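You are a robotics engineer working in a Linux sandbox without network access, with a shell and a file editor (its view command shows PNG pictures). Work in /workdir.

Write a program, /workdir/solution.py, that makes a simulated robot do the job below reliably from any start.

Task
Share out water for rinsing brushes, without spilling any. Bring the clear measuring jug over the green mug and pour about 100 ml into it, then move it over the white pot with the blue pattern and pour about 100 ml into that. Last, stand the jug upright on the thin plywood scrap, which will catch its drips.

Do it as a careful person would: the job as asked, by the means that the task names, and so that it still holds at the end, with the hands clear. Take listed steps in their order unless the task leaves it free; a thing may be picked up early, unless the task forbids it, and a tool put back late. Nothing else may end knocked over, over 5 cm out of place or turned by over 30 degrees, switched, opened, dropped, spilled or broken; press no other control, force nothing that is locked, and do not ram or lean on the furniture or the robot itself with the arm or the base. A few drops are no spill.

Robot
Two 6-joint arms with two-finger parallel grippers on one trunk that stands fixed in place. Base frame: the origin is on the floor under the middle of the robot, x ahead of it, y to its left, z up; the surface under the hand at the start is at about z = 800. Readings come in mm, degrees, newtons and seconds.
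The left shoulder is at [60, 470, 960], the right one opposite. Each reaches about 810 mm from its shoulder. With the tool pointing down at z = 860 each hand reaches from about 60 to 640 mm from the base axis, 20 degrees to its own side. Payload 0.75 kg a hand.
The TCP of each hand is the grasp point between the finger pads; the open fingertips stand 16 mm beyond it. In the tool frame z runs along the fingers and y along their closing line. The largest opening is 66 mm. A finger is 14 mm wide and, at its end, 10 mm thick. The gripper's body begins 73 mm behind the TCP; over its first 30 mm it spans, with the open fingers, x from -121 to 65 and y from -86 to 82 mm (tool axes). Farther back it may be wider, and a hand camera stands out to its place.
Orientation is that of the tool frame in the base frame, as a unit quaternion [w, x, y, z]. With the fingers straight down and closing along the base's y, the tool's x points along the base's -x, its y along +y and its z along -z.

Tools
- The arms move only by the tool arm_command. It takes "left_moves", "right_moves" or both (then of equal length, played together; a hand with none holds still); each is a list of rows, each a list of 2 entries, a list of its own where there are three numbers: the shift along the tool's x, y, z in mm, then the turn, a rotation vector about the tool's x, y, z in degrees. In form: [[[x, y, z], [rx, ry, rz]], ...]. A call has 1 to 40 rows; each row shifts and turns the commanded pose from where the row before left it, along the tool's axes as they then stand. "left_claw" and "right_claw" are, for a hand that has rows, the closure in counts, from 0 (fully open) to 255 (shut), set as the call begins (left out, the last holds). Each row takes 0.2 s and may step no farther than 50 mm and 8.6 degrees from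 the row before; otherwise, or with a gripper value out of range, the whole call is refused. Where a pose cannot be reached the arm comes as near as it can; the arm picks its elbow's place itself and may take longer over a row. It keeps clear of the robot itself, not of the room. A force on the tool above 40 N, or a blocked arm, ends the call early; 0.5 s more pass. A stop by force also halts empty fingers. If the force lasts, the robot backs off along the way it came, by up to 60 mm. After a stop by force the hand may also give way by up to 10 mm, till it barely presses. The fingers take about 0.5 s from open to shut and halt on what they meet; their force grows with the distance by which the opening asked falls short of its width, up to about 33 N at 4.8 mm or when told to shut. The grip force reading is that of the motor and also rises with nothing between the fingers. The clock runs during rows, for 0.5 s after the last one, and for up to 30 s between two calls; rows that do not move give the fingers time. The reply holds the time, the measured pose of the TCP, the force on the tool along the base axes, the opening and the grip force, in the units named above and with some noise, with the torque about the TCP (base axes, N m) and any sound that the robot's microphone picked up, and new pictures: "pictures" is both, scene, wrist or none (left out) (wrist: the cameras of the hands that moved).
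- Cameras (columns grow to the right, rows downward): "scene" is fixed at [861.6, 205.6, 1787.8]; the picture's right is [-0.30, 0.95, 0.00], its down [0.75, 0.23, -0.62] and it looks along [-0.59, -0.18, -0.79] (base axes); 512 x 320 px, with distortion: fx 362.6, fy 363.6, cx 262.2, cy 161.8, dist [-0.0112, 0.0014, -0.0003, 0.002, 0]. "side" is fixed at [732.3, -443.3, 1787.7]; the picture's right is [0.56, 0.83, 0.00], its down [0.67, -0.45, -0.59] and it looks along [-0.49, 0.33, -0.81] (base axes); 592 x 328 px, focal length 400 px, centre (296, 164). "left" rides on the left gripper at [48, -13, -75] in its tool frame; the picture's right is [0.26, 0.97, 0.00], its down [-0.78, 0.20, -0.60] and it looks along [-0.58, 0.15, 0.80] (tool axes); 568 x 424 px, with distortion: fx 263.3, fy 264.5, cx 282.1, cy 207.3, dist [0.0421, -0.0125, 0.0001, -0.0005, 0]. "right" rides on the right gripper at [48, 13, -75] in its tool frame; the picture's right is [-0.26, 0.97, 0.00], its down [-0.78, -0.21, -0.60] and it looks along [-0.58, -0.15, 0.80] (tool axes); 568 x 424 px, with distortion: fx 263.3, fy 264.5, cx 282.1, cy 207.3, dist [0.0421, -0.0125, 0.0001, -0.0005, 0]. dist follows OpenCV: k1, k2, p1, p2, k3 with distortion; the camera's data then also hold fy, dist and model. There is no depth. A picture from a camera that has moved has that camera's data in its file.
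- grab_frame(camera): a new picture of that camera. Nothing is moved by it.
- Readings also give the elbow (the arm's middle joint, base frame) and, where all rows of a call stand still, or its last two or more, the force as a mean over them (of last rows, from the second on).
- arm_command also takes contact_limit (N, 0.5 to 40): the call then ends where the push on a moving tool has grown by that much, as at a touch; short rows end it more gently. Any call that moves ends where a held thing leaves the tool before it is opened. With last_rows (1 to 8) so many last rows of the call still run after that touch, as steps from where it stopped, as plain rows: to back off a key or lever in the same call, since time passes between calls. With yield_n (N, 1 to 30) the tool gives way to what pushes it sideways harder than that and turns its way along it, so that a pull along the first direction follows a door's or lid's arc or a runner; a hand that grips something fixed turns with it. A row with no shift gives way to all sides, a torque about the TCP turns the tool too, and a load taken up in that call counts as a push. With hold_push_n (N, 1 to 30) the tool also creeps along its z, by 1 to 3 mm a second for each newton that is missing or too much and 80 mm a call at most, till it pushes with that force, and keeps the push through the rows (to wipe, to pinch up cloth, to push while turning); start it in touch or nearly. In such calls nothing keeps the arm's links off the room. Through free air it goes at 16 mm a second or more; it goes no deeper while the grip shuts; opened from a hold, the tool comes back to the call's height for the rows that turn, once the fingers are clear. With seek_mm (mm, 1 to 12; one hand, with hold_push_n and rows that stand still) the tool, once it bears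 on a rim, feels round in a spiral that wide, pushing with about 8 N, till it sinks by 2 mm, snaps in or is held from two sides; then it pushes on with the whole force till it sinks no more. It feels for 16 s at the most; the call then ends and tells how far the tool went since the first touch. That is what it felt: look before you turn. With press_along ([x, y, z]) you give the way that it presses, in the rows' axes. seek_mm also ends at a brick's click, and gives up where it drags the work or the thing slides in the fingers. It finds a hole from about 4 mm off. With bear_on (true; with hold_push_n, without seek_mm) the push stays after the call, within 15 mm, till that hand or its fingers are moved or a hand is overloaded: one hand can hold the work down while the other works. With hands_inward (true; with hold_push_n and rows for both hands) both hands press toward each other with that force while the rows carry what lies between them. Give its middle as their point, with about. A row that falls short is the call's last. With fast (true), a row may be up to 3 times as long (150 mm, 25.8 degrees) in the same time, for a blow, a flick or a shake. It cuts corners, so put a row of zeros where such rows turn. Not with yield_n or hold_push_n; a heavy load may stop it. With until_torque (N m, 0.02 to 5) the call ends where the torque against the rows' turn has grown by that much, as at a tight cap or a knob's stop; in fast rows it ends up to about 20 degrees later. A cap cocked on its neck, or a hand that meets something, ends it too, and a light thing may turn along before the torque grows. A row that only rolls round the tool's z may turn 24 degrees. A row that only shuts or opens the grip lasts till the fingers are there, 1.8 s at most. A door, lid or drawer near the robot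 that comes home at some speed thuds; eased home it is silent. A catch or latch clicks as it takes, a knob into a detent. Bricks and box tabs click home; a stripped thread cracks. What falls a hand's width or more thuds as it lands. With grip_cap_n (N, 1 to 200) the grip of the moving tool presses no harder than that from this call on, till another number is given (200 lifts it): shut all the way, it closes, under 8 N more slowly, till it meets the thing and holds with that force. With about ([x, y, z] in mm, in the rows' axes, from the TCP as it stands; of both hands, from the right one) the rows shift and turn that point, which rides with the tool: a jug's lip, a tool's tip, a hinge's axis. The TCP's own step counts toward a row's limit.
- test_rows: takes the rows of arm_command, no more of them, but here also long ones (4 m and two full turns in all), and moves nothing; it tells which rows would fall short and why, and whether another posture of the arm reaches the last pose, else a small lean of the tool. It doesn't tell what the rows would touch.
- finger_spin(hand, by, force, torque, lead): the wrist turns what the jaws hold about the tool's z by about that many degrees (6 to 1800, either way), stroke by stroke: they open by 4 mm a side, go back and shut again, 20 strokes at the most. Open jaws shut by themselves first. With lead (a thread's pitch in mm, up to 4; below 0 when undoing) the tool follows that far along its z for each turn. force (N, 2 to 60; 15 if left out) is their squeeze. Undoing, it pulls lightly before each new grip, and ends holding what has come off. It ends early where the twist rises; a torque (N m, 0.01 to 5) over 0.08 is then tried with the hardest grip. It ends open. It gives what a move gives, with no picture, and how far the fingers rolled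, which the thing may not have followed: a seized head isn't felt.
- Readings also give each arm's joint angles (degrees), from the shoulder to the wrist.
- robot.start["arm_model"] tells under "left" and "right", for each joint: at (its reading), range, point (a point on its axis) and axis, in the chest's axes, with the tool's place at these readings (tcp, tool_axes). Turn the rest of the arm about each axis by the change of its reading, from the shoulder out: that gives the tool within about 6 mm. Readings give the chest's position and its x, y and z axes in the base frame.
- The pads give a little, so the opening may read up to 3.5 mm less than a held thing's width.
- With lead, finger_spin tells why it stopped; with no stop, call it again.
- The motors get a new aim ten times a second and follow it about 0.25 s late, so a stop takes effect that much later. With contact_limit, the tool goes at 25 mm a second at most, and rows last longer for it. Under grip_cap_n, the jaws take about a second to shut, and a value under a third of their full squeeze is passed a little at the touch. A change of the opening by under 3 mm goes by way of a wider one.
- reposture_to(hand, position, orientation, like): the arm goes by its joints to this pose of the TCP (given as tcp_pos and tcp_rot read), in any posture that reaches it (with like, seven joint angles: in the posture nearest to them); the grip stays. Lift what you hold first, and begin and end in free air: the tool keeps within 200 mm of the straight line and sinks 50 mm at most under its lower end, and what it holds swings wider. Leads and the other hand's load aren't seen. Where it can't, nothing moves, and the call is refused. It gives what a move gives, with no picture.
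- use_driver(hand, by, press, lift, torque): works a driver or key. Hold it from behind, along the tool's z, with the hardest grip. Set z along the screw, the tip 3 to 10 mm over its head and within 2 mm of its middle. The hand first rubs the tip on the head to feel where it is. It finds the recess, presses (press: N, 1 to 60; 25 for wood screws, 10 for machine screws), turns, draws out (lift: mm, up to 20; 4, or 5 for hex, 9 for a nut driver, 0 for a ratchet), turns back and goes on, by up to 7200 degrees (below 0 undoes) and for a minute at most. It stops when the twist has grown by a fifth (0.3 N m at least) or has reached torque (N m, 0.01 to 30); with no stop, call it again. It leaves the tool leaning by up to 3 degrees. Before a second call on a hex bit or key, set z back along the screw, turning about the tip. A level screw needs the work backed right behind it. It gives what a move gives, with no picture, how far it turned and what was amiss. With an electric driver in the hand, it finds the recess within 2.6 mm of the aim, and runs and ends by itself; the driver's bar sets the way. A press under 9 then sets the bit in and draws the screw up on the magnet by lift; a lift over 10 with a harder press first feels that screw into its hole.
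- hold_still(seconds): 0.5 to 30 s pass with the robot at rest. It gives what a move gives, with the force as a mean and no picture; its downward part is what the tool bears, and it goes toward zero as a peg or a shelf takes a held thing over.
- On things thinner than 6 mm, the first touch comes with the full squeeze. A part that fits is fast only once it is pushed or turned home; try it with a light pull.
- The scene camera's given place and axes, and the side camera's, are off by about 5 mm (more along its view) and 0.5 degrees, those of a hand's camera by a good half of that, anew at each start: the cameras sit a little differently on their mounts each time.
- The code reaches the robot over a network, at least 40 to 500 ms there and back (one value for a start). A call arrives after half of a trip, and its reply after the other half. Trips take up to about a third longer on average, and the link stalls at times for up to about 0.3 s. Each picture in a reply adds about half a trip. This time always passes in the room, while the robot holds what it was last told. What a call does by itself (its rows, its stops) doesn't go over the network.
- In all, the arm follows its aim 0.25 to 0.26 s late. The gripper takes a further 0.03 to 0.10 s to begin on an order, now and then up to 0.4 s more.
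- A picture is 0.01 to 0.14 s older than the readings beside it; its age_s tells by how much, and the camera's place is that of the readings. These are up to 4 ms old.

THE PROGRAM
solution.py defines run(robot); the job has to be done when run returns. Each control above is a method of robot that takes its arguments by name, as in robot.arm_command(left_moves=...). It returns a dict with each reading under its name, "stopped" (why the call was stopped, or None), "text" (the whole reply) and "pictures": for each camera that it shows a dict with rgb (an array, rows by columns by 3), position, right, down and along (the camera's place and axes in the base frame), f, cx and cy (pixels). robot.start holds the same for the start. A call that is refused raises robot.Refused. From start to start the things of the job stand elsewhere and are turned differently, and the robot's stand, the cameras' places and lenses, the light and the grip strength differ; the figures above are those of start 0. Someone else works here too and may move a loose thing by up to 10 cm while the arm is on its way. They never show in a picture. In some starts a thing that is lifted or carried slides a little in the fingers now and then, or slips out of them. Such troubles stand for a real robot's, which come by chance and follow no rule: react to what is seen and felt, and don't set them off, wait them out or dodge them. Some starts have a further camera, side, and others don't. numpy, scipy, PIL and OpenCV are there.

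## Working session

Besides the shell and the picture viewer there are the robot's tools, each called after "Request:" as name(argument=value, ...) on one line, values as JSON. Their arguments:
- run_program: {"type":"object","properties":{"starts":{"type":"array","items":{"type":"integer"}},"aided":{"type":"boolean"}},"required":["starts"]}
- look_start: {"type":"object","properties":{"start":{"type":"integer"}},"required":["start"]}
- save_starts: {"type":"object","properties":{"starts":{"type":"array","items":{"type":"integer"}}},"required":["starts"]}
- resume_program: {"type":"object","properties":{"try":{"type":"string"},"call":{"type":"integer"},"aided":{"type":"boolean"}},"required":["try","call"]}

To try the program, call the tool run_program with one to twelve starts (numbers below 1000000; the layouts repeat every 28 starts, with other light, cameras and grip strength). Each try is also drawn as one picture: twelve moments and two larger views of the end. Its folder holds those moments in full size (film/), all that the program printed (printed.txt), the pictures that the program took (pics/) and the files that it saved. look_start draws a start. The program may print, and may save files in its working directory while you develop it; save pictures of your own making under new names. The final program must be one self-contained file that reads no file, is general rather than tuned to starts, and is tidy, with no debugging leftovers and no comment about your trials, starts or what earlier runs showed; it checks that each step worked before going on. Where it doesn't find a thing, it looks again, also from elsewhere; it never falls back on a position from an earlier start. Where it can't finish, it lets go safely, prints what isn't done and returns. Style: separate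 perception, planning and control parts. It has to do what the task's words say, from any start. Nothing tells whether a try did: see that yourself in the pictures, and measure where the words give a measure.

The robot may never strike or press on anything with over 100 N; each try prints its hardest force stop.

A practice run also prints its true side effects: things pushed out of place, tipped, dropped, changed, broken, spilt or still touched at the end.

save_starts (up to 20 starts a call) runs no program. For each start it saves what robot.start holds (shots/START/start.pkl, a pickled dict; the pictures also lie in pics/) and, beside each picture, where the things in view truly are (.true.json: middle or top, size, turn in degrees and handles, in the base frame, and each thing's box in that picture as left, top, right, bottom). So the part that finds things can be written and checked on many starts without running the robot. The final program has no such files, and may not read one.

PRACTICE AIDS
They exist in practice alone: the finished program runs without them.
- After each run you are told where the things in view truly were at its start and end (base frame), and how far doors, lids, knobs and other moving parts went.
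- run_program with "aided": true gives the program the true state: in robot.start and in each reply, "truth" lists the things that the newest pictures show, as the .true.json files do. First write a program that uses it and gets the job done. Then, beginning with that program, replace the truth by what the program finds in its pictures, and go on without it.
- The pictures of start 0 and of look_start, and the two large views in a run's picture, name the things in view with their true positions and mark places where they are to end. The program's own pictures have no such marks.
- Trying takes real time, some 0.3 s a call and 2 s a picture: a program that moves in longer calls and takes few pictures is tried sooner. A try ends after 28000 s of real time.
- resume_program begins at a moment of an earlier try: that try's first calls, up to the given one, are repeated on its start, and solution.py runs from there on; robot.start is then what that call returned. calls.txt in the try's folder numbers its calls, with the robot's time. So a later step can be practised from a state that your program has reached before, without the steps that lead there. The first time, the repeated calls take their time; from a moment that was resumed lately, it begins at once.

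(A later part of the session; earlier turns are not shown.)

```bash
cd /workdir; cat src/f_eyes.py src/h_control.py
```

```text
class Eyes:
    """Turns pictures into updates of the belief."""

    ENOUGH = 18             # edge points that must be in view to judge a thing
    GOOD, SOUND, FAIR = 0.75, 0.62, 0.5     # shares of them that match, down to what is still usable

    def __init__(self, belief):
        self.belief = belief
        self.samples = {}       # the latest picture of each camera

    def picture(self, name, data, tool=None):
        """A Picture; for a hand's camera, `tool` is the read pose of that hand."""
        picture = Picture(name, data)
        if name in HANDS:
            picture.joints = self.belief.joints[name]
            picture.mount = inverse(tool_pose(name, picture.joints)) @ picture.stated_pose
            for side in (-1, 1):
                finger = (FINGER_OUTLINE + [0, self.belief.opening[name] / 2, 0]) * [1, side, 1]
                picture.hide(apply(inverse(picture.stated_pose) @ tool, finger))
        self.samples[name] = picture
        return picture

    def map_brightness(self, picture):
        """Remember where the table is bright: the clear jug hardly shows there."""
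        red = cv2.GaussianBlur(picture.rgb[..., 1].astype(np.float32), (0, 0), 2)
        bright = np.clip((red / np.percentile(red, 97) - 0.35) / 0.3, 0, 1).astype(np.float32)
        self.belief.overview = picture, self.belief.camera(picture), bright

    def candidates(self, name, pictures, tiles):
        """Likely stands (x, y, yaw) of a thing anywhere on these tiles, best first."""
        b = self.belief
        taken = [(b.pose(other)[:2, 3], SOLIDS[other][0][1]) for other in ("mug", "pot")
                 if other != name and other in b.anchor]
        yaws = range(0, 180, 10) if name == "plywood" else [0]
        found = []
        for picture in pictures:
            hits = b.search(picture, name, tiles, yaws)
            hits = [h for h in hits if all(math.dist(h[1:3], xy) > r + 35 for xy, r in taken)]
            found.append(np.array(hits[:150]).reshape(-1, 4))
        stands = []
        for hit in np.vstack(found):
            near = [f[np.linalg.norm(f[:, 1:3] - hit[1:3], axis=1) < 25, 0] for f in found]
            stands.append((sum(n.max(initial=0) for n in near) + 0.01 * hit[0], *hit[1:]))
        distinct = []
        for stand in sorted(stands, reverse=True):
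            if all(math.dist(stand[1:3], other[:2]) > 50 for other in distinct):
                distinct.append(stand[1:])
        return distinct[:4]

    def adopt(self, name, stand, place_sd):
        """Believe in a stand that `candidates` gave."""
        self.belief.stand(name, *stand, place_sd, 5)
        if name in ("jug", "mug"):
            self.belief.unturned.add(name)

    def observe(self, picture, focus=()):
        """Update the belief from a picture. Returns the Fit of each thing that was seen.

        Things in `focus` are also looked for nearby, in case they have been moved.
        """
        b = self.belief
        b.forget("shake", np.diag(b.PRIORS["shake"] ** 2))
        seen = {}
        for name in [n for n in EDGES if n in b.anchor]:
            fit, slope = b.fit(picture, name)
            if fit.expected < self.ENOUGH:
                continue
            if name in focus and fit.share < self.GOOD:
                find = self._find_slid if name == "jug" and b.holder else self._find_moved
                fit, slope = find(picture, name, fit) or (fit, slope)
            if fit.share >= self.FAIR and name in b.unturned:
                fit, slope = self._find_turn(picture, name, fit) or (fit, slope)
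            if fit.share >= (self.FAIR if name in focus else self.SOUND):
                b.correct(slope, fit.twist, fit.information)
                seen[name] = fit
        b.x[b.slot["shake"]] = 0
        return seen

    def _find_moved(self, picture, name, old):
        """Adopt a stand nearby if the thing matches it clearly better than the believed one."""
        b = self.belief
        here, saved = b.pose(name)[:2, 3], b.snapshot()
        tiles = [here + d for d in itertools.product(range(-120, 121, 60), repeat=2)]
        for stand in self.candidates(name, [picture], tiles)[:2]:
            self.adopt(name, stand, 10)
            fit, slope = b.fit(picture, name)
            if fit.share > max(0.6, old.share + 0.2) and fit.matched > max(30, 1.25 * old.matched):
                return fit, slope
            b.restore(saved)
        return None

    def _find_slid(self, picture, name, old):
        """Adopt a larger slide in the fingers if the jug matches it clearly better."""
        b = self.belief
        saved = b.snapshot()
        b.loosen(5)
        fit, slope = b.fit(picture, name)
        if fit.share > max(self.FAIR, old.share + 0.1):
            return fit, slope
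        b.restore(saved)
        return None

    def _find_turn(self, picture, name, plain):
        """Find which way the handle points, where the picture leaves no doubt."""
        b = self.belief
        pose = b.relation(picture, name)[0] @ from_twist(plain.twist)
        world, blockers = b.pose(name) @ from_twist(plain.twist), b.blockers(picture, name)
        if name == "jug" and np.linalg.norm(pose[:3, 3]) / picture.focal[0] > 1.6:
            return None
        b.unturned.discard(name)
        yaws = np.arange(0, 360, 3)
        moves = np.array([[0, 0], [1, 0], [-1, 0], [0, 1], [0, -1]])
        scores = []
        for yaw in yaws:
            view = b.view(picture, name, pose @ turn(2, yaw), world @ turn(2, yaw), blockers)
            out = np.hypot(*view.edges[:, :2].T) > SOLIDS[name][0][1]
            scores.append(picture.agreement(view.pixels[out], view.normal[out], view.edges[out, 9], moves).max())
        scores = np.array(scores)
        best = yaws[scores.argmax()]
        if scores.max() < 2 + 1.5 * scores[np.abs(wrap(yaws - best)) > 25].max():
            b.unturned.add(name)
            return None
        b.spin(name, best, 3)
        return b.fit(picture, name)

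    def water_volume(self, picture):
        """The water in the upright jug, from the near and far edge of its surface; None if unclear."""
        b = self.belief
        fit = b.fit(picture, "jug")[0]
        if fit.share < self.FAIR + 0.05 or fit.expected < 3 * self.ENOUGH:
            return None
        move, blockers = from_twist(fit.twist), b.blockers(picture, "jug")
        pose, world = b.relation(picture, "jug")[0] @ move, b.pose("jug") @ move
        toward = unit(inverse(pose)[:2, 3])
        levels, scores = np.arange(JUG_FLOOR + 4, 100, 0.25), []
        for level in levels:
            view = b.view(picture, "jug", pose, world, blockers, water_edges(level, world[2, :3]))
            if len(view.edges) < 25:
                scores.append(0)
                continue
            rises = [gain * picture.steps(view.pixels, view.normal, np.full(len(view.edges), feature), 0)[1][:, 0]
                     for feature, gain in ((CLEAR, 0.8), (PALE, 2.5), (RED, 0.7))]
            plain = np.max([np.abs(np.convolve(np.tanh(rise), np.ones(5) / 5, "same")) for rise in rises], 0)
            nearness = unit(view.edges[:, :2]) @ toward
            near, far = (plain[arc].sum() / max(arc.sum(), 8) for arc in (nearness > 0.45, nearness < -0.45))
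            scores.append(math.sqrt(near * far))
        scores = np.array(scores)
        best = levels[scores.argmax()]
        if scores.max() < max(0.45, 1.2 * scores[np.abs(levels - best) > 4].max()):
            return None
        return volume_at_level(best)


# =============================================================================
# Control
# =============================================================================

class Trouble(Exception):
    """A step did not work; another way may."""


class Lost(Exception):
    """The job cannot be finished."""


def read_pose(reply, hand):
    w, x, y, z = reply[hand + "_tcp_rot"]
    pose = shift(*reply[hand + "_tcp_pos"])
    pose[:3, :3] = Rotation.from_quat([x, y, z, w]).as_matrix()
    return pose


class Arms:
    """Drives the arms along joint paths, making up for the joints' friction and sag."""

    LAG = np.array([0.2, 0.95, 0.35, 0.2, 0.3, 0.25])       # degrees by which a moving joint trails
    COMPLIANCE = np.array([0, 0.35, 0.15, 0.9, 0.3, 3.9])   # degrees per N m
    OWN_WEIGHT = np.array([0, 9, 6, 3, 0, 0])               # N at the hand that each joint feels
    BRISK, CAREFUL = (42, 7.5), (22, 4.0)                   # mm and degrees per row
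    SLOW, GENTLE = (8, 1.8), (3, 0.7)
    ROWS = 40

    def __init__(self, robot, belief):
        self.robot, self.belief = robot, belief
        self.read, self.order, self.aim = {}, {}, {}
        self.load = dict.fromkeys(HANDS, 0.0)
        self.trim = {hand: np.zeros(6) for hand in HANDS}
        self.trail = {hand: np.zeros(6) for hand in HANDS}
        self.note(robot.start)
        for hand in HANDS:
            self.synchronise(hand)

    def note(self, reply):
        for hand in HANDS:
            self.read[hand] = read_pose(reply, hand)
            self.belief.joints[hand] = np.delete(np.array(reply[hand + "_joint angles"], float), 2)
            self.belief.opening[hand] = reply[hand + "_grip_width"]
        return reply

    def command_for(self, hand, q):
        """Joint angles to ask for so that the arm, with its load, comes to rest at q."""
        frames = arm_frames(hand, q)
        torque = self.OWN_WEIGHT * joint_torques(hand, frames, apply(frames[-1], -120 * UP[None])[0])
        if self.belief.holder == hand:
            middle = apply(frames[-1] @ self.belief.grip(), 40 * UP[None])[0]
            torque += self.load[hand] * joint_torques(hand, frames, middle)
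        return q - self.COMPLIANCE * torque + self.trim[hand] + self.LAG * self.trail[hand]

    def swing(self, hand, q):
        """Go by the joints to a posture nearby. The robot's commanded pose is known afterwards."""
        self.trail[hand] = np.zeros(6)
        like = self.command_for(hand, q)
        pose = tool_pose(hand, like)
        x, y, z, w = Rotation.from_matrix(pose[:3, :3]).as_quat().tolist()
        self.note(self.robot.reposture_to(hand=hand, position=pose[:3, 3].tolist(), orientation=[w, x, y, z],
                                          like=np.insert(like, 2, 0).tolist()))
        self.order[hand], self.aim[hand] = pose, q

    def synchronise(self, hand):
        """Take up from where the arm is: rows only say how to change the commanded pose."""
        self.trim[hand] = np.zeros(6)
        try:
            self.swing(hand, self.belief.joints[hand])
        except self.robot.Refused:
            self.order[hand], self.aim[hand] = self.read[hand], self.belief.joints[hand]

    def send(self, hand, postures, rest=2, load=None, **options):
        """One call: a row for each posture, then `rest` rows that stand still.

        Over the rows the weight that the hand is expected to bear changes to `load`.
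        """
        poses = [self.order[hand]]
        loads = np.linspace(self.load[hand], self.load[hand] if load is None else load, len(postures) + 1)
        for q, self.load[hand] in zip(postures, loads[1:]):
            self.trail[hand] = np.clip(self.trail[hand] + (q - self.aim[hand]) / 0.25, -1, 1)
            self.aim[hand] = q
            poses.append(tool_pose(hand, self.command_for(hand, q)))
        poses = np.array(poses + poses[-1:] * rest)
        rows = [[t[3:].tolist(), t[:3].tolist()] for t in to_twist(inverse(poses[:-1]) @ poses[1:])]
        try:
            reply = self.note(self.robot.arm_command(**{hand + "_moves": rows}, **options))
        except self.robot.Refused as refusal:
            reply = {"stopped": str(refusal)}
        self.order[hand] = poses[-1]
        if reply["stopped"] or np.abs(self.belief.joints[hand] - self.aim[hand]).max() > 20:
            self.synchronise(hand)
            raise Trouble(f"the {hand} arm was stopped: {reply['stopped'] or 'it fell short'}")
        return reply

    def follow(self, hand, path, speed, free=True):
        """Go along a path of postures, easing in and out. In `free` air, learn from the miss."""
        path = np.vstack([self.aim[hand], path[min(1, len(path) - 1):]])
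        poses = tool_pose(hand, path)
        steps = to_twist(inverse(poses[:-1]) @ poses[1:])
        rows = np.max([np.linalg.norm(steps[:, 3:], axis=1) / speed[0],
                       np.linalg.norm(steps[:, :3], axis=1) / speed[1],
                       np.abs(np.diff(path, axis=0)).max(1) / (1.6 * speed[1])], 0)
        along = np.r_[0, np.cumsum(rows + 1e-6)]
        calls = math.ceil(along[-1] / (self.ROWS - 9))
        count = math.ceil(along[-1] / calls) + 4
        pace = np.minimum(np.minimum(np.arange(count) + 1, count - np.arange(count)), 4)
        for call in range(calls):
            marks = (call + pace.cumsum() / pace.sum()) * along[-1] / calls
            postures = np.stack([np.interp(marks, along, joint) for joint in path.T], -1)
            self.send(hand, postures)
            if free and abs(postures[-1, 4]) > 15:
                moved = np.abs(postures[-1] - postures[-min(count, 7)]) > 1
                miss = np.clip(self.aim[hand] - self.belief.joints[hand], -1.5, 1.5)
                self.trim[hand] = np.clip(self.trim[hand] + 0.6 * moved * miss, -2.5, 2.5)

    def travel(self, hand, path):
        """Move the empty hand. Near the straight wrist, poses do not fix the joints: swing there."""
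        straight = np.convolve(np.abs(path[:, 4]) < 8, np.ones(3))[1:-1] > 0
        cuts = [0, *(np.flatnonzero(np.diff(straight)) + 1), len(path)]
        for first, end in zip(cuts, cuts[1:]):
            if straight[first]:
                for q in path[first:end][::-6][::-1]:
                    self.swing(hand, q)
            else:
                self.follow(hand, path[max(first - 1, 0):end], self.BRISK)

    def miss(self, hand):
        """How far the tool is from where it should be; a degree counts as 1.5 mm."""
        twist = to_twist(inverse(tool_pose(hand, self.aim[hand])) @ self.read[hand])
        return np.linalg.norm(twist * spread_of(1.5, 1))

    def settle(self, hand, tolerance=3.0, tries=3):
        """Nudge the arm until it reads the posture aimed at."""
        for _ in range(tries):
            if self.miss(hand) < tolerance:
                return
            error = np.clip(self.aim[hand] - self.belief.joints[hand], -2, 2)
            error[np.abs(error) < 0.15] = 0
            self.trim[hand] = self.trim[hand] + 0.7 * error
            self.trail[hand] = np.clip(self.trail[hand] + 1.2 * np.sign(error), -1, 1)
            self.send(hand, [self.aim[hand]])

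    def bear(self, hand, weight):
        """Take up or hand over a weight (N) on the spot."""
        self.send(hand, [self.aim[hand]] * 4, load=weight)

    def fingers(self, hand, opening):
        """Set the fingers' opening (0 shuts them hard) and return the width that results."""
        self.send(hand, [], rest=5, **{hand + "_claw": round(255 * (1 - opening / FULL_OPENING))})
        return self.belief.opening[hand]

    def wait(self, seconds):
        self.note(self.robot.hold_still(seconds=seconds))

    def photograph(self, camera):
        """A new picture; that of a hand's camera comes with fresh readings."""
        if camera in HANDS:
            return self.send(camera, [], rest=1, pictures="wrist")["pictures"][camera]
        return self.robot.grab_frame(camera=camera)["pictures"][camera]
```

```bash
cd /workdir; cat src/g_planning.py
```

```text
# =============================================================================
# Planning
# =============================================================================

WRISTS = (-1, 1)
APPROACH = 55.0
CLEAR_HEIGHT = TABLE_Z + JUG_HEIGHT + 20    # a hand above this passes over all the things
STAND_EDGE, STAND_TOP = 170.0, 835.0        # the robot's own base plate
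REST = np.array([0.0, -35, 95, 0, 100, 0])
POUR_TILTS = np.arange(0.0, 81, 8)
RIMS = {"mug": (MUG_RADIUS, MUG_HEIGHT), "pot": (POT_RADIUS, POT_HEIGHT)}
JUG_POINTS = np.vstack([circle(jug_radius(z), z, around(14) + np.pi / 14) for z in (0, 35, 70, 100, 125, 145)]
                       + [[LIP, (64, 0, 130), (HANDLE_X - 6, 0, 42), (HANDLE_X - 6, 0, 90)]])


@dataclass(eq=False)
class Hold:
    """A way for one arm to hold the jug."""
    hand: str
    wrist: int
    tool: np.ndarray        # pose of the tool in the jug's frame
    opening: float          # of the fingers on the way in
    widths: tuple           # least and most between them when they hold
    lift: float             # height to which the jug is raised before it is carried
    pours: bool             # firm enough to pour with
    droop: float = 0.0      # degrees by which the lifted jug will hang forward

    @property
    def grip(self):
        """Expected pose of the carried jug in the tool frame."""
        pivot = shift(*self.tool[:3, 3])
        return inverse(self.tool) @ pivot @ turn(1, self.droop) @ inverse(pivot)


def handle_hold(hand, wrist, side, pitch):
    """From the side, one finger through the handle, so that the jug cannot slide out."""
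    tool = shift(HANDLE_X, 0, 80) @ turn(2, side * 90) @ turn(1, 90 + pitch) @ shift(0, 0, 1)
    return Hold(hand, wrist, tool, opening=30, widths=(7, 13), lift=140, pours=True, droop=3)


def rim_hold(hand, angle, slant):
    """Pinches the wall from above. It serves to turn a jug whose handle is out of reach."""
    height = JUG_HEIGHT - 20
    taper = math.degrees(math.atan2(JUG_TOP - JUG_FOOT, JUG_HEIGHT))
    wall = turn(2, angle) @ shift(jug_radius(height) - JUG_WALL / 2, 0, height) @ turn(1, taper)
    tool = wall @ turn(2, -90) @ turn(1, 180 + slant)
    return Hold(hand, 1, tool, opening=34, widths=(1, 9), lift=40, pours=False)


HOLDS = [handle_hold(*way) for way in itertools.product(HANDS, WRISTS, (-1, 1), (10, 16))]
HOLDS += [rim_hold(hand, side * angle, slant) for hand in HANDS for side in (-1, 1)
          for angle, slant in ((55, 0), (125, 0), (90, -28), (90, 28))]


@dataclass
class Leg:
    """One spell of carrying: pick the jug up, pour into `targets`, stand it at `stand`."""
    hold: Hold
    targets: list
    stand: np.ndarray
    last: bool


def jug_balls(poses):
    points = apply(poses, JUG_POINTS)
    return np.concatenate([points, np.ones(points.shape[:-1] + (1,))], -1)


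def ball_gap(first, second):
    """Least distance between two sets of balls; `first` may have leading axes."""
    distance = np.linalg.norm(first[..., :, None, :3] - second[..., None, :, :3], axis=-1)
    return (distance - first[..., :, None, 3] - second[..., None, :, 3]).min((-1, -2))


def solid_gap(balls, solids):
    """Least distance from balls to upright cylinders (x, y, radius, top)."""
    beside = np.hypot(balls[..., None, 0] - solids[:, 0], balls[..., None, 1] - solids[:, 1]) - solids[:, 2]
    above = balls[..., None, 2] - solids[:, 3]
    distance = np.hypot(np.maximum(beside, 0), np.maximum(above, 0)) + np.minimum(np.maximum(beside, above), 0)
    return (distance - balls[..., None, 3]).min((-1, -2))


def joint_line(start, end, step=4.0):
    return np.linspace(start, end, 2 + int(np.abs(end - start).max() / step))


def shortfall(value, ample, least):
    """0 where `value` is ample, rising to 1 at the least allowed, and infinite below."""
    value = np.nan_to_num(value, nan=-999.0)
    return np.where(value < least, np.inf, np.clip((ample - value) / (ample - least), 0, 1) ** 2)


def strain(q):
    """Cost of postures near a joint limit, or so stretched that friction reads as a large force."""
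    return shortfall(joint_margin(q), 20, 4) + shortfall(q[..., 2], 70, 29)


def chain_cost(q):
    """Cost of a straight move of the tool through the postures along the last but one axis."""
    with np.errstate(invalid="ignore"):
        jump = np.abs(np.diff(q, axis=-2)).max((-1, -2), initial=0)
    return strain(q).max(-1) + shortfall(-jump, -20, -45) + shortfall(np.abs(q[..., 4]).min(-1), 25, 9)


def usable_part(path):
    """The path up to where the arm can no longer follow it."""
    end = len(path)
    while end > 1 and np.isinf(chain_cost(path[:end])):
        end -= 1
    return path[:end]


class Planner:
    """Chooses postures and paths from the belief. It moves nothing."""

    def __init__(self, belief):
        self.belief = belief
        self.random = np.random.default_rng(1)

    # --- clearance -----------------------------------------------------------------

    def solids(self, with_jug):
        b = self.belief
        rows = [(*SHOULDER[hand][:2], 85, 930) for hand in HANDS]
        for name in b.anchor:
            if name == "jug" and (b.holder or not with_jug):
                continue
            pose = b.pose(name)
            for x, radius, height in SOLIDS[name]:
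                if name in b.unturned:
                    x, radius = 0, abs(x) + radius
                rows.append((*apply(pose, np.array([[x, 0, 0]]))[0, :2], radius, pose[2, 3] + height))
        return np.array(rows)

    def floor(self, balls):
        """Height to stay above: away from the job's things, tall clutter may stand."""
        things = np.array([self.belief.pose(name)[:2, 3] for name in self.belief.anchor] or [[400, 0]])
        away = np.linalg.norm(balls[..., None, :2] - things, axis=-1).min(-1)
        clutter = np.clip(2 * np.minimum(away - 290, balls[..., 0] - 400), 0, 290)
        return np.where(balls[..., 0] - balls[..., 3] < STAND_EDGE, STAND_TOP, TABLE_Z + 6 + clutter)

    def occupied(self, hand, q):
        """Balls that fill an arm, and the jug if it holds it, at all these postures."""
        b = self.belief
        balls = b.balls(hand, q).reshape(-1, 4)
        if b.holder != hand:
            return balls
        return np.vstack([balls, jug_balls(b.tool(hand, q) @ b.grip()).reshape(-1, 4)[::3] + [0, 0, 0, 14]])

    def gap(self, hand, q, opening, grip=None, at_jug=False, others=()):
        """Clearance of the arm at postures q, and of the jug if held with `grip`.

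        `at_jug` leaves out the standing jug; `others` are further balls to keep clear of.
        """
        frames = self.belief.frames(hand, q)
        balls = arm_balls(frames, opening)
        forearm = len(hand_balls(0))
        upper_arm = forearm + len(FOREARM_BALLS)
        moving = balls[..., :upper_arm, :]
        gaps = [(moving[..., 2] - moving[..., 3] - self.floor(moving)).min(-1),
                solid_gap(moving, self.solids(grip is None and not at_jug)),
                ball_gap(balls[..., :forearm - 2, :], balls[..., upper_arm:, :]),
                ball_gap(balls[..., 8:forearm - 2, :], balls[..., forearm:upper_arm - 1, :]) + 18]
        if grip is not None:
            jug = jug_balls(frames[-1] @ grip)
            gaps += [solid_gap(jug, self.solids(False)), ball_gap(jug[..., ::2, :], balls[..., forearm:, :])]
            balls = np.concatenate([balls, jug[..., ::2, :]], -2)
        if len(others):
            gaps.append(ball_gap(balls, others) - 25)
        return np.nan_to_num(np.min(gaps, 0), nan=-999.0)

    def other_arm(self, hand):
        return self.occupied(OTHER[hand], self.belief.joints[OTHER[hand]])

    def lowest(self, hand, q):
        balls = self.belief.balls(hand, q)[..., :len(hand_balls(0)), :]
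        return (balls[..., 2] - balls[..., 3]).min(-1)

    # --- picking up and standing -------------------------------------------------------

    def way_in(self, hold, stands):
        """Postures on the way in to the standing jug."""
        steps = shift(0, 0, np.linspace(-APPROACH, 0, 4))
        return self.belief.solve(hold.hand, stands[..., None, :, :] @ hold.tool @ steps, hold.wrist)

    def way_up(self, hold, stands):
        """Postures on the way up from there with the jug hanging level."""
        steps = shift(0, 0, np.arange(0, hold.lift + 1, 20))
        return self.belief.solve(hold.hand, steps @ stands[..., None, :, :] @ inverse(hold.grip), hold.wrist)

    def way_down(self, hold, stand, height):
        """Postures that lower the held jug from where it is to this height over a stand."""
        b = self.belief
        heights = np.linspace(b.pose("jug")[2, 3] - stand[2, 3], height, 8)
        return usable_part(b.solve(hold.hand, shift(0, 0, heights) @ stand @ inverse(hold.grip), hold.wrist))

    def stand_cost(self, hold, stands):
        """Cost of picking the jug up from, or standing it at, each stand."""
        way_in, way_up = self.way_in(hold, stands), self.way_up(hold, stands)
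        cost = chain_cost(np.concatenate([way_in, way_up[:, :3]], 1))
        ok = np.isfinite(cost)
        if ok.any():
            gap = self.gap(hold.hand, way_in[ok][:, [0, 2, 3]], hold.opening, at_jug=True).min(-1)
            cost[ok] += (shortfall(gap, 30, 8) + 0.3 * shortfall(-np.abs(way_in[ok, -1, 3]), -100, -172)
                         + np.minimum(chain_cost(way_up[ok]), 1))
        return cost + (0 if hold.pours else 1)

    # --- pouring -------------------------------------------------------------------------

    def pour_poses(self, target, bearing, tilts):
        """Poses of the jug as it tips toward `bearing`, its lip over the target."""
        radius, height = RIMS[target]
        tilts = np.asarray(tilts, float)
        drop = JUG_HEIGHT * np.cos(np.radians(tilts)) * np.clip((58 - tilts) / 30, 0, 1)
        back = radius * 0.2 + 50 * np.clip((40 - tilts) / 40, 0, 1)
        lip = shift(-back, 0, height + 26 + np.maximum(drop, 0)) @ turn(1, tilts) @ shift(*-LIP)
        place = shift(*self.belief.pose(target)[:2, 3], TABLE_Z)
        return place @ turn(2, np.asarray(bearing)[..., None]) @ lip

    def pour_postures(self, hold, target, bearing, tilts):
        poses = self.pour_poses(target, bearing, tilts)
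        return self.belief.solve(hold.hand, poses @ inverse(hold.grip), hold.wrist)

    def pour_costs(self, hold, target, bearings):
        """Cost of pouring into the target toward each bearing."""
        q = self.pour_postures(hold, target, bearings, POUR_TILTS)
        cost = chain_cost(q) + (0 if hold.pours else np.inf)
        ok = np.isfinite(cost)
        if ok.any():
            gap = self.gap(hold.hand, q[ok], HANDLE_THICKNESS, hold.grip).min(-1)
            cost[ok] += shortfall(gap, 22, 3) + 0.3 * shortfall(-np.abs(q[ok, 0, 3]), -100, -172)
        return cost

    # --- the order of legs -----------------------------------------------------------------

    def free_spots(self, known):
        """Places between the things, where the table is known to be flat and free."""
        b = self.belief
        corners = [b.pose(name)[:2, 3] for name in ("mug", "pot", "plywood")] + list(known)
        hull = cv2.convexHull(np.array(corners, np.float32))
        grid = [p for p in itertools.product(range(240, 640, 30), range(-400, 300, 45))
                if cv2.pointPolygonTest(hull, p, False) >= 0]
        spots = np.array(grid + list(known), float)
        on_board = apply(inverse(b.pose("plywood")), np.column_stack([spots, 0 * spots[:, 0]]))
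        beside = np.maximum(np.abs(on_board[:, :2]) - np.array(PLYWOOD_SIZE[:2]) / 2, 0)
        return spots[np.linalg.norm(beside, axis=1) > JUG_FOOT + 12]

    def stands_at(self, spots, z):
        """Stands at these spots in every turn, and the cost of how near they are to the things."""
        stands = (shift(spots[:, 0], spots[:, 1], z)[:, None] @ turn(2, np.arange(0, 360, 15))).reshape(-1, 4, 4)
        cost = shortfall(solid_gap(jug_balls(stands), self.solids(False)), 50, 8)
        return stands[np.isfinite(cost)], cost[np.isfinite(cost)]

    def final_stands(self):
        board = self.belief.pose("plywood")
        along = np.array([0, -18, 18])
        spots = apply(board, np.stack([along, 0 * along, 0 * along], -1))
        stands, cost = self.stands_at(spots, TABLE_Z + PLYWOOD_SIZE[2])
        return stands, cost + 0.03 * np.linalg.norm(stands[:, :2, 3] - board[:2, 3], axis=1)

    def next_leg(self, targets, known_spots, held, penalty):
        """First leg of the cheapest way to serve the targets in order and end on the plywood.

        `held` is the Hold that has the jug already, if any. `penalty(hold, step)` is the
        added cost of a step that has failed before.
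        """
        leg_cost, stages = 2.0, len(targets) + 1
        holds = HOLDS + ([held] if held else [])
        spots, spot_cost = self.stands_at(self.free_spots(known_spots), TABLE_Z)
        finals, final_cost = self.final_stands()
        at_spot = np.array([self.stand_cost(hold, spots) for hold in holds]) + spot_cost / 2
        at_final = np.array([self.stand_cost(hold, finals) + penalty(hold, "plywood") for hold in holds]) + final_cost
        pours = np.array([[self.pour_costs(hold, target, np.arange(0, 360, 10)).min() + penalty(hold, target)
                           for target in targets] for hold in holds]).reshape(len(holds), -1)

        from_spot = np.full((stages, len(spots)), np.inf)
        for _ in range(5):
            ending = at_spot[None] + from_spot[:, None]
            onward = ending.min(-1, initial=np.inf)
            onward[-1] = np.minimum(onward[-1], at_final.min(-1, initial=np.inf))
            carrying = np.array([[pours[:, k:j].sum(1) + onward[j] + (0 if j >= k else np.inf)
                                  for j in range(stages)] for k in range(stages)])
            from_spot = (leg_cost + at_spot[None] + carrying.min(1)[..., None])[:, :len(HOLDS)].min(1)

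        if held:
            first = np.array([np.inf] * len(HOLDS) + [0])
        else:
            here = self.belief.pose("jug")[None]
            first = np.array([self.stand_cost(hold, here)[0] + penalty(hold, "jug") for hold in holds])
        total = carrying[0] + first
        done, way = np.unravel_index(total.argmin(), total.shape)
        if not np.isfinite(total[done, way]):
            return None
        last = done == len(targets) and at_final[way].min(initial=np.inf) <= onward[done, way]
        stand = finals[at_final[way].argmin()] if last else spots[ending[done, way].argmin()]
        return Leg(holds[way], targets[:done], stand, last)

    def refuges(self, hold, known_spots):
        """Every stand that this hold can put the jug on, easiest first."""
        stands, cost = (np.concatenate(parts) for parts in zip(
            self.final_stands(), self.stands_at(self.free_spots(known_spots), TABLE_Z)))
        cost = cost + self.stand_cost(hold, stands)
        return [stands[i] for i in np.argsort(cost) if np.isfinite(cost[i])]

    # --- paths -------------------------------------------------------------------------------

    def climb(self, hand, q):
        """Postures straight up from q, until the empty hand is above the things."""
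        b = self.belief
        rises = np.arange(20, CLEAR_HEIGHT - self.lowest(hand, q) + 20, 20)
        path = usable_part(np.vstack([q, b.solve(hand, shift(0, 0, rises) @ b.tool(hand, q), np.sign(q[4]))]))
        gap = self.gap(hand, path, b.opening[hand])
        return path[np.logical_and.accumulate(gap >= min(gap[0], 15) - 3)]

    def route(self, hand, goal, tries=60):
        """Pieces of path that take the empty hand to `goal` clear of everything, or None."""
        b, others = self.belief, self.other_arm(hand)
        up, down = self.climb(hand, b.joints[hand]), self.climb(hand, goal)[::-1]
        start, end = up[-1], down[0]

        def margins(path):
            return np.array([self.gap(hand, path, b.opening[hand], others=others) - 25,
                             self.lowest(hand, path) - CLEAR_HEIGHT])

        def clear(path):
            have = margins(path)
            gone = np.r_[0, np.abs(np.diff(path, axis=0)).max(1).cumsum()]
            need = np.minimum(have[:, :1] + gone / 3, have[:, -1:] + (gone[-1] - gone) / 3) - 4
            return (have >= np.minimum(need, 0)).all()

        def raised(q, amount):
            return q - amount * np.array([0, 1, 0.3, 0, 0, 0])

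        detours = [[], [raised((start + end) / 2, 12)], [raised(start, 15), raised(end, 15)],
                   [raised(start, 30), raised(end, 30)], [raised(start, 15), REST, raised(end, 15)]]
        detours += [[raised(q, 15) + self.random.normal(size=6) * [20, 15, 15, 20, 20, 20] for q in (start, end)]
                    for _ in range(tries)]
        for vias in detours:
            if all(np.isfinite(strain(via)) for via in vias):
                points = [start, *vias, end]
                pieces = [joint_line(a, c) for a, c in zip(points, points[1:])]
                if clear(np.vstack(pieces)):
                    return [piece for piece in [up, *pieces, down] if len(piece) > 1]
        return None

    def carry_route(self, hand, goal):
        """Postures that carry the jug upright to `goal` clear of everything, or None."""
        b, others = self.belief, self.other_arm(hand)
        start, grip = b.joints[hand], b.grip()

        def attitude(q):
            jug = b.tool(hand, q) @ grip
            return np.concatenate([57.3 * jug[..., 2, :2], jug[..., 2:3, 3] / 6], -1)

        def gap(q):
            return self.gap(hand, q, b.opening[hand], grip, others=others)

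        ends, best = gap(np.array([start, goal])), (np.inf, None)
        for rise, bend in itertools.product((0, 50, 110, 170), (0, 20, -20, 40, -40)):
            path = joint_line(start, goal, 3)
            hump = np.sin(np.linspace(0, np.pi, len(path)))[:, None]
            wanted = np.linspace(attitude(start), attitude(goal), len(path)) + hump ** 0.7 * [0, 0, rise / 6]
            path = path + hump * [0, -bend, bend, 0, 0, 0]
            for _ in range(14):
                now = attitude(path)
                slope = (attitude(path[:, None] + 0.1 * np.eye(6)) - now[:, None]) / 0.1
                step = np.linalg.solve(slope.transpose(0, 2, 1) @ slope + 0.05 * np.eye(3),
                                       (wanted - now)[..., None])
                path = path + np.clip(0.7 * (slope @ step)[..., 0], -10, 10)
            if np.abs(np.diff(path, axis=0)).max() > 12 or np.abs(attitude(path) - wanted).max() > 4:
                continue
            cost = (shortfall(joint_margin(path).min(), 10, 2) + shortfall(path[:, 2].min(), 70, 25)
                    + shortfall((path[:, 4] * np.sign(goal[4])).min(), 22, 7) + rise / 600 + abs(bend) / 200)
            if cost < best[0] and gap(path).min() >= min(20, ends.min() - 3):
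                best = cost, path
        return best[1]

    # --- looking ---------------------------------------------------------------------------------

    def stations(self, hold):
        """Postures that show the upright jug to the other hand's camera, the nearest good one first."""
        b, hand = self.belief, hold.hand
        jug, swings = b.pose("jug"), np.arange(-40, 91, 10)
        upright = shift(*jug[:2, 3], max(jug[2, 3], TABLE_Z + POT_HEIGHT + 25)) @ turn(2, heading(jug))
        poses = shift(*SHOULDER[hand]) @ turn(2, MIRROR[hand] * swings) @ shift(*-SHOULDER[hand]) @ upright
        q = b.solve(hand, poses @ inverse(hold.grip), hold.wrist)
        reach = np.linalg.norm(poses[:, :2, 3] - SHOULDER[OTHER[hand]][:2], axis=1)
        cost = (np.abs(swings) + np.maximum(np.abs(reach - 570) - 70, 0) / 2 + np.maximum(300 - poses[:, 0, 3], 0) / 3
                + 10 * strain(q) + 10 * shortfall(self.gap(hand, q, b.opening[hand], hold.grip), 25, 12))
        return q[np.argsort(cost)[:np.isfinite(cost).sum()]]

    def viewpoints(self, picture, point, elevations, distances, others):
        """Clear postures from which a hand's camera sees `point` above the fingers."""
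        hand = picture.name
        grid = np.array(list(itertools.product(range(0, 360, 15), elevations, distances, range(0, 360, 30))), float)
        grid += self.random.uniform(-1, 1, grid.shape) * [7, 4, 25, 15]
        cameras = (shift(*point) @ turn(2, grid[:, 0]) @ turn(1, 90 + grid[:, 1]) @ shift(0, 0, -grid[:, 2])
                   @ turn(2, grid[:, 3]) @ turn(0, -13))
        q = np.vstack([self.belief.solve(hand, cameras @ inverse(picture.mount), wrist) for wrist in WRISTS])
        with np.errstate(invalid="ignore"):
            ok = (strain(q) < 0.9) & (np.abs(q[:, 4]) > 14) & (np.abs(q[:, 3]) < 135)
        ok[ok] = self.lowest(hand, q[ok]) > CLEAR_HEIGHT
        nearness = np.tile(grid[:, 2], 2)[ok] * self.random.uniform(1, 2, ok.sum())
        clear = (posture for posture in q[ok][np.argsort(nearness)]
                 if self.gap(hand, posture, FULL_OPENING, others=others) > 30)
        return np.array(list(itertools.islice(clear, 60))).reshape(-1, 6)

    def views(self, picture, names, goal, work=None, level=None):
        """New postures for a hand's camera to see the things, the most telling about `goal` first.

        `work` are postures of the other arm to keep clear of; it is to be seen in the last of them.
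        Given a `level`, the water's surface at that height in the jug is to be seen as well.
        """
        b, hand, other = self.belief, picture.name, OTHER[picture.name]
        now = b.joints[other]
        work = np.vstack([now] if work is None else [now, work])
        others = self.occupied(other, work)
        b.joints[other] = work[-1]
        point = np.mean([apply(b.pose(name), MIDDLES[name][None])[0] for name in names], 0)
        if level:
            point, elevations, distances = point - 20 * UP, (16, 27, 38, 48), (255, 290, 330)
        else:
            elevations = (72, 84) if names[0] in b.unturned else (28, 42, 58, 75)
            distances = (260, 320, 400, 490)
        postures = self.viewpoints(picture, point, elevations, distances, others)
        postures = postures[np.abs(postures - b.joints[hand]).max(1, initial=0) > 15]
        doubts = self.doubts_left(picture, postures, names, goal, level)
        b.joints[other] = now
        return postures[np.argsort(doubts)]

    def doubts_left(self, picture, postures, names, goal, level):
        """For each posture, how much doubt about `goal` a picture from there would leave."""
        b = self.belief
        slope = b.slope(goal)[1] * spread_of(0.7, 1)[:, None]
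        saved, doubts = b.snapshot(), []
        blockers = {name: b.blockers(picture, name) for name in names}
        for q in postures:
            b.forget("shake", np.diag(b.PRIORS["shake"] ** 2))
            doubt = np.abs(q - b.joints[picture.name]).max() / 600
            for name in names:
                pose, relation = b.relation(picture, name, q)
                view = b.view(picture, name, pose, b.pose(name), blockers[name])
                motion = picture.edge_motion(view.edges, pose, view.normal)
                b.correct(relation, np.zeros(6), motion.T @ (view.contrast[:, None] ** 2 * motion))
                doubt += 2 * max(0.0, 1 - view.contrast.sum() / (130 if name == "jug" else 90))
                if level:
                    view = b.view(picture, name, pose, b.pose(name), blockers[name], water_edges(level, UP))
                    rise = picture.edge_motion(view.edges, pose, view.normal)[:, 5] * view.contrast
                    doubt += 8 / (np.linalg.norm(rise) + 0.1)
            doubts.append(doubt + math.sqrt(np.trace(slope @ b.cov @ slope.T)))
            b.restore(saved)
        return doubts
```

```bash
cd /workdir; sed -n 1,290p src/i_job.py
```

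```text
# =============================================================================
# The job
# =============================================================================

class Job:
    """Finds the things, then plans and does one step at a time, checking each."""

    TILES = list(itertools.product(range(240, 661, 60), range(-620, 450, 60)))
    PORTION, NEAR_ENOUGH = 100.0, 11.0
    AGREEMENT = 13.0        # ml within which two opinions on the water confirm each other
    MOST_STEPS, MOST_TROUBLES = 40, 10

    def __init__(self, robot):
        self.belief = Belief()
        self.eyes = Eyes(self.belief)
        self.planner = Planner(self.belief)
        self.arms = Arms(robot, self.belief)
        self.fixed = [name for name in ("scene", "side") if name in robot.start["pictures"]]
        self.unseen = list(EDGES)       # things that still have to be found and seen from close by
        self.waiting = ["mug", "pot"]
        self.poured = dict.fromkeys(self.waiting, 0.0)
        self.volume = None              # of the water in the jug
        self.gauged = False             # whether that was seen since the jug was last tipped
        self.hold = None
        self.spots = []                 # where the jug has stood
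        self.failures = Counter()
        self.finished = False

    # --- moving and looking -----------------------------------------------------------

    def free_hands(self, name="jug"):
        """The hands that hold nothing, the one nearer to the thing first."""
        b = self.belief
        place = b.pose(name)[:3, 3] if name in b.anchor else np.zeros(3)
        return sorted((hand for hand in HANDS if hand != b.holder), key=lambda hand: math.dist(place, SHOULDER[hand]))

    def go(self, hand, posture):
        """Take the empty hand to a posture. False if no clear way is found."""
        if np.abs(self.belief.joints[hand] - posture).max() < 3:
            return True
        pieces = self.planner.route(hand, posture)
        for piece in pieces or ():
            self.arms.travel(hand, piece)
        return pieces is not None

    def rest(self, hand):
        """Draw a hand back out of the way, unless it has the jug."""
        if hand != self.belief.holder and not self.go(hand, REST):
            raise Trouble(f"there is no clear way to draw back the {hand} arm")

    def snap(self, camera):
        data = self.arms.photograph(camera)
        return self.eyes.picture(camera, data, self.arms.read.get(camera))

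    def glance(self, cameras, names):
        """Take in a picture from each camera. Returns the names of the things seen."""
        return {name for camera in cameras for name in self.eyes.observe(self.snap(camera), names)}

    def post(self, hand, names, goal, work=None, level=None):
        """Move an empty hand to a new, good place for seeing things. False if there is none.

        `work` are postures that the other arm is about to take; the view is chosen for the last.
        """
        b = self.belief
        if work is None:
            self.rest(OTHER[hand])
        if b.opening[hand] < FULL_OPENING - 3:
            self.arms.fingers(hand, FULL_OPENING)
        postures = self.planner.views(self.eyes.samples[hand], names, goal, work, level)
        return any(self.go(hand, q) for q in postures[:6])

    def look(self, hand, name, goal):
        """Whether a hand's camera, from a new place, sees a standing thing."""
        return self.post(hand, [name], goal) and name in self.glance([hand], [name])

    def inspect(self, name):
        """Whether a close look shows the thing, and which way the jug's handle points."""
        b, hands = self.belief, self.free_hands(name)
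        near, far, misses = hands[0], hands[-1], 0
        for hand in (near, near, far, near, far):
            if not self.look(hand, name, lambda x: b.pose(name, x)):
                misses += 1
            elif name != "jug" or name not in b.unturned:
                return True
            if misses > 2:
                break
        return False

    def overviews(self):
        """Sets of pictures of the table: from the fixed cameras, then from a hand above each part."""
        for hand in HANDS:
            self.rest(hand)
        yield [self.snap(camera) for camera in self.fixed]
        for hand, y in itertools.product(self.free_hands(), (0, 180, -180, 360, -360)):
            self.rest(OTHER[hand])
            postures = self.planner.viewpoints(self.eyes.samples[hand], (430, y, TABLE_Z), (65, 80), (450,),
                                               self.planner.other_arm(hand))
            if any(self.go(hand, q) for q in postures[:6]):
                yield [self.snap(hand)]

    def find(self, name):
        """Search the table for a thing that is not where it was believed to be."""
        for pictures in self.overviews():
            for stand in self.eyes.candidates(name, pictures, self.TILES)[:2]:
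                saved = self.belief.snapshot()
                self.eyes.adopt(name, stand, 20)
                if self.inspect(name):
                    return
                self.belief.restore(saved)
        raise Lost(f"the {name} was not found standing on the table")

    def survey(self):
        """Get a first idea of where the things stand."""
        first = [self.snap(hand) for hand in HANDS]
        pictures = next(self.overviews())
        self.eyes.map_brightness(pictures[0])
        for name in EDGES:
            for stand in self.eyes.candidates(name, pictures, self.TILES)[:1]:
                self.eyes.adopt(name, stand, 20)
        for picture in pictures + first:
            self.eyes.observe(picture)

    def has_moved(self, name, before, distance):
        b = self.belief
        return name == "jug" and name in b.unturned or math.dist(b.pose(name)[:2, 3], before[:2, 3]) > distance

    def doubt_thing(self, name, why):
        """Have a thing looked for again, and end the present step."""
        self.unseen.append(name)
        raise Trouble(why)

    # --- picking the jug up -------------------------------------------------------------

    def sight_jug(self, hold):
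        """Look with the hand that is to grasp until its way to the jug is known well."""
        b, before = self.belief, self.belief.pose("jug")
        for _ in range(5):
            posture = self.planner.way_in(hold, b.pose("jug"))[-1]
            if self.has_moved("jug", before, 25) or np.isnan(posture).any():
                return False

            def goal(x):
                return inverse(b.tool(hold.hand, posture, x)) @ b.pose("jug", x) @ hold.tool

            if self.look(hold.hand, "jug", goal) and b.doubt(goal) < 2.4:
                return not self.has_moved("jug", before, 25)
        self.doubt_thing("jug", "the jug could not be seen well enough to grasp it")

    def draw_near(self, hold):
        """Bring the open hand before the jug, by stages. False if the jug has been moved meanwhile."""
        b, planner, hand = self.belief, self.planner, hold.hand
        stand = b.pose("jug")
        self.arms.fingers(hand, hold.opening)
        if np.isinf(planner.stand_cost(hold, stand[None])[0]):
            raise Trouble("the jug cannot be reached that way")
        way_in = planner.way_in(hold, stand)
        descent = planner.climb(hand, way_in[0])[::-1]
        for posture in descent[0], descent[-1]:
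            if not self.go(hand, posture):
                raise Trouble("there is no clear way to the jug")
            seen = "jug" in self.glance([*self.fixed, hand], ["jug"])
            if not seen and self.post(OTHER[hand], ["jug"], lambda x: b.pose("jug", x), np.vstack([descent, way_in])):
                seen = "jug" in self.glance([OTHER[hand]], ["jug"])
            if not seen:
                self.doubt_thing("jug", "the jug was not seen before the hand")
            if self.has_moved("jug", stand, 9):
                return False
        return True

    def pick_up(self, hold):
        b, arms, planner, hand = self.belief, self.arms, self.planner, hold.hand
        if not (self.sight_jug(hold) and self.draw_near(hold)):
            return
        self.rest(OTHER[hand])
        stand = b.pose("jug")
        way_in = planner.way_in(hold, stand)
        try:
            arms.follow(hand, way_in[:3], Arms.SLOW)
            arms.follow(hand, way_in[2:], Arms.SLOW, free=False)
            arms.settle(hand)
            if arms.miss(hand) > 8 or not hold.widths[0] < arms.fingers(hand, 0) < hold.widths[1]:
                self.doubt_thing("jug", "the fingers did not close on the jug as they should")
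        except Trouble:
            self.let_go(hold)
            raise

        if all(math.dist(stand[:2, 3], spot) > 20 for spot in self.spots):
            self.spots.append(tuple(stand[:2, 3]))
        self.hold = hold
        b.take(hand, replace(hold, tool=inverse(stand) @ b.tool(hand)).grip)
        arms.bear(hand, self.weight())
        arms.follow(hand, usable_part(planner.way_up(self.held(), stand)), Arms.SLOW)
        self.check_grip()
        self.glance(self.fixed, ["jug"])

    def weight(self):
        return 1.4 + self.volume / 102

    def held(self):
        """The present Hold as it is measured. After too long a slide it is not fit to pour with."""
        tool = inverse(self.belief.grip())
        slide = to_twist(inverse(self.hold.tool) @ tool)
        firm = tool[2, 3] < self.hold.tool[2, 3] + 19 and slide[5] > -8 and abs(slide[1]) < 12
        return replace(self.hold, tool=tool, droop=0, pours=self.hold.pours and firm)

    def has_slipped_out(self):
        return self.hold and self.belief.opening[self.hold.hand] < self.hold.widths[0] / 2

    def check_grip(self):
        if self.has_slipped_out():
            raise Trouble("the jug has left the fingers")

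    def let_go(self, hold):
        """Open the fingers and draw them straight back."""
        b, hand = self.belief, hold.hand
        self.arms.fingers(hand, hold.opening)
        back = b.tool(hand, self.arms.aim[hand]) @ shift(0, 0, np.linspace(0, -APPROACH, 4))
        self.arms.follow(hand, usable_part(b.solve(hand, back, hold.wrist)), Arms.SLOW, free=False)

    # --- carrying and watching ----------------------------------------------------------

    def carry(self, goals):
        """Carry the jug to the first of these postures that has a clear way. Returns its index."""
        hand = self.hold.hand
        if len(goals) and np.abs(goals[0] - self.belief.joints[hand]).max() < 5:
            return 0
        self.rest(OTHER[hand])
        for index, goal in enumerate(goals):
            path = self.planner.carry_route(hand, goal)
            if path is not None:
                self.arms.follow(hand, path, Arms.CAREFUL)
                self.check_grip()
                return index
        raise Trouble("there is no clear way to carry the jug")

    def watch(self, name, work):
        """Post the free hand to see the held jug and a thing during the `work`."""
        b = self.belief
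        b.loosen(1)
        self.post(OTHER[b.holder], ["jug", name], lambda x: inverse(b.pose(name, x)) @ b.pose("jug", x), work)

    def see_held(self, name):
        """Look at the held jug and a thing, with more cameras if need be. Returns what was seen."""
        self.check_grip()
        self.belief.loosen(1)
        names = ["jug", name]
        fits = self.eyes.observe(self.snap(OTHER[self.hold.hand]), names)
        if all(name in fits and fits[name].share > Eyes.SOUND for name in names):
            return set(fits)
        return set(fits) | self.glance(self.fixed, names)

    def arrive(self, name, work):
        """See the jug and the thing it was brought to, from elsewhere if need be."""
        seen = set()
        for _ in range(3):
            self.watch(name, work)
            seen |= self.see_held(name)
            if {"jug", name} <= seen:
                return
        if name not in seen:
            self.doubt_thing(name, f"the {name} was not seen beside the jug")
        raise Trouble(f"the jug was not seen beside the {name}")

    # --- measuring the water ------------------------------------------------------------------

    def water_pictures(self):
        """Close pictures of the upright jug from a free hand, each from a new place."""
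        b, hand = self.belief, self.free_hands()[0]
        if self.hold:
            if math.dist(b.tool(hand)[:3, 3], b.pose("jug")[:3, 3]) < 300:
                yield self.snap(hand)
            self.carry(self.planner.stations(self.held()))
        for _ in range(5):
            if self.post(hand, ["jug"], lambda x: b.pose("jug", x), level=level_of_volume(self.volume or 300)):
                yield self.snap(hand)

    def gauge(self):
        """Collect opinions on the water in the jug until two agree. Its last tilt gives the first."""
        b = self.belief
        opinions = [] if self.volume is None else [self.volume]
        for picture in self.water_pictures():
            if self.hold:
                self.check_grip()
                b.loosen(1)
            volume = self.eyes.water_volume(picture) if "jug" in self.eyes.observe(picture, ["jug"]) else None
            if volume is not None:
                opinions.append(volume)
                if np.diff(sorted(opinions)).min(initial=np.inf) < self.AGREEMENT:
```

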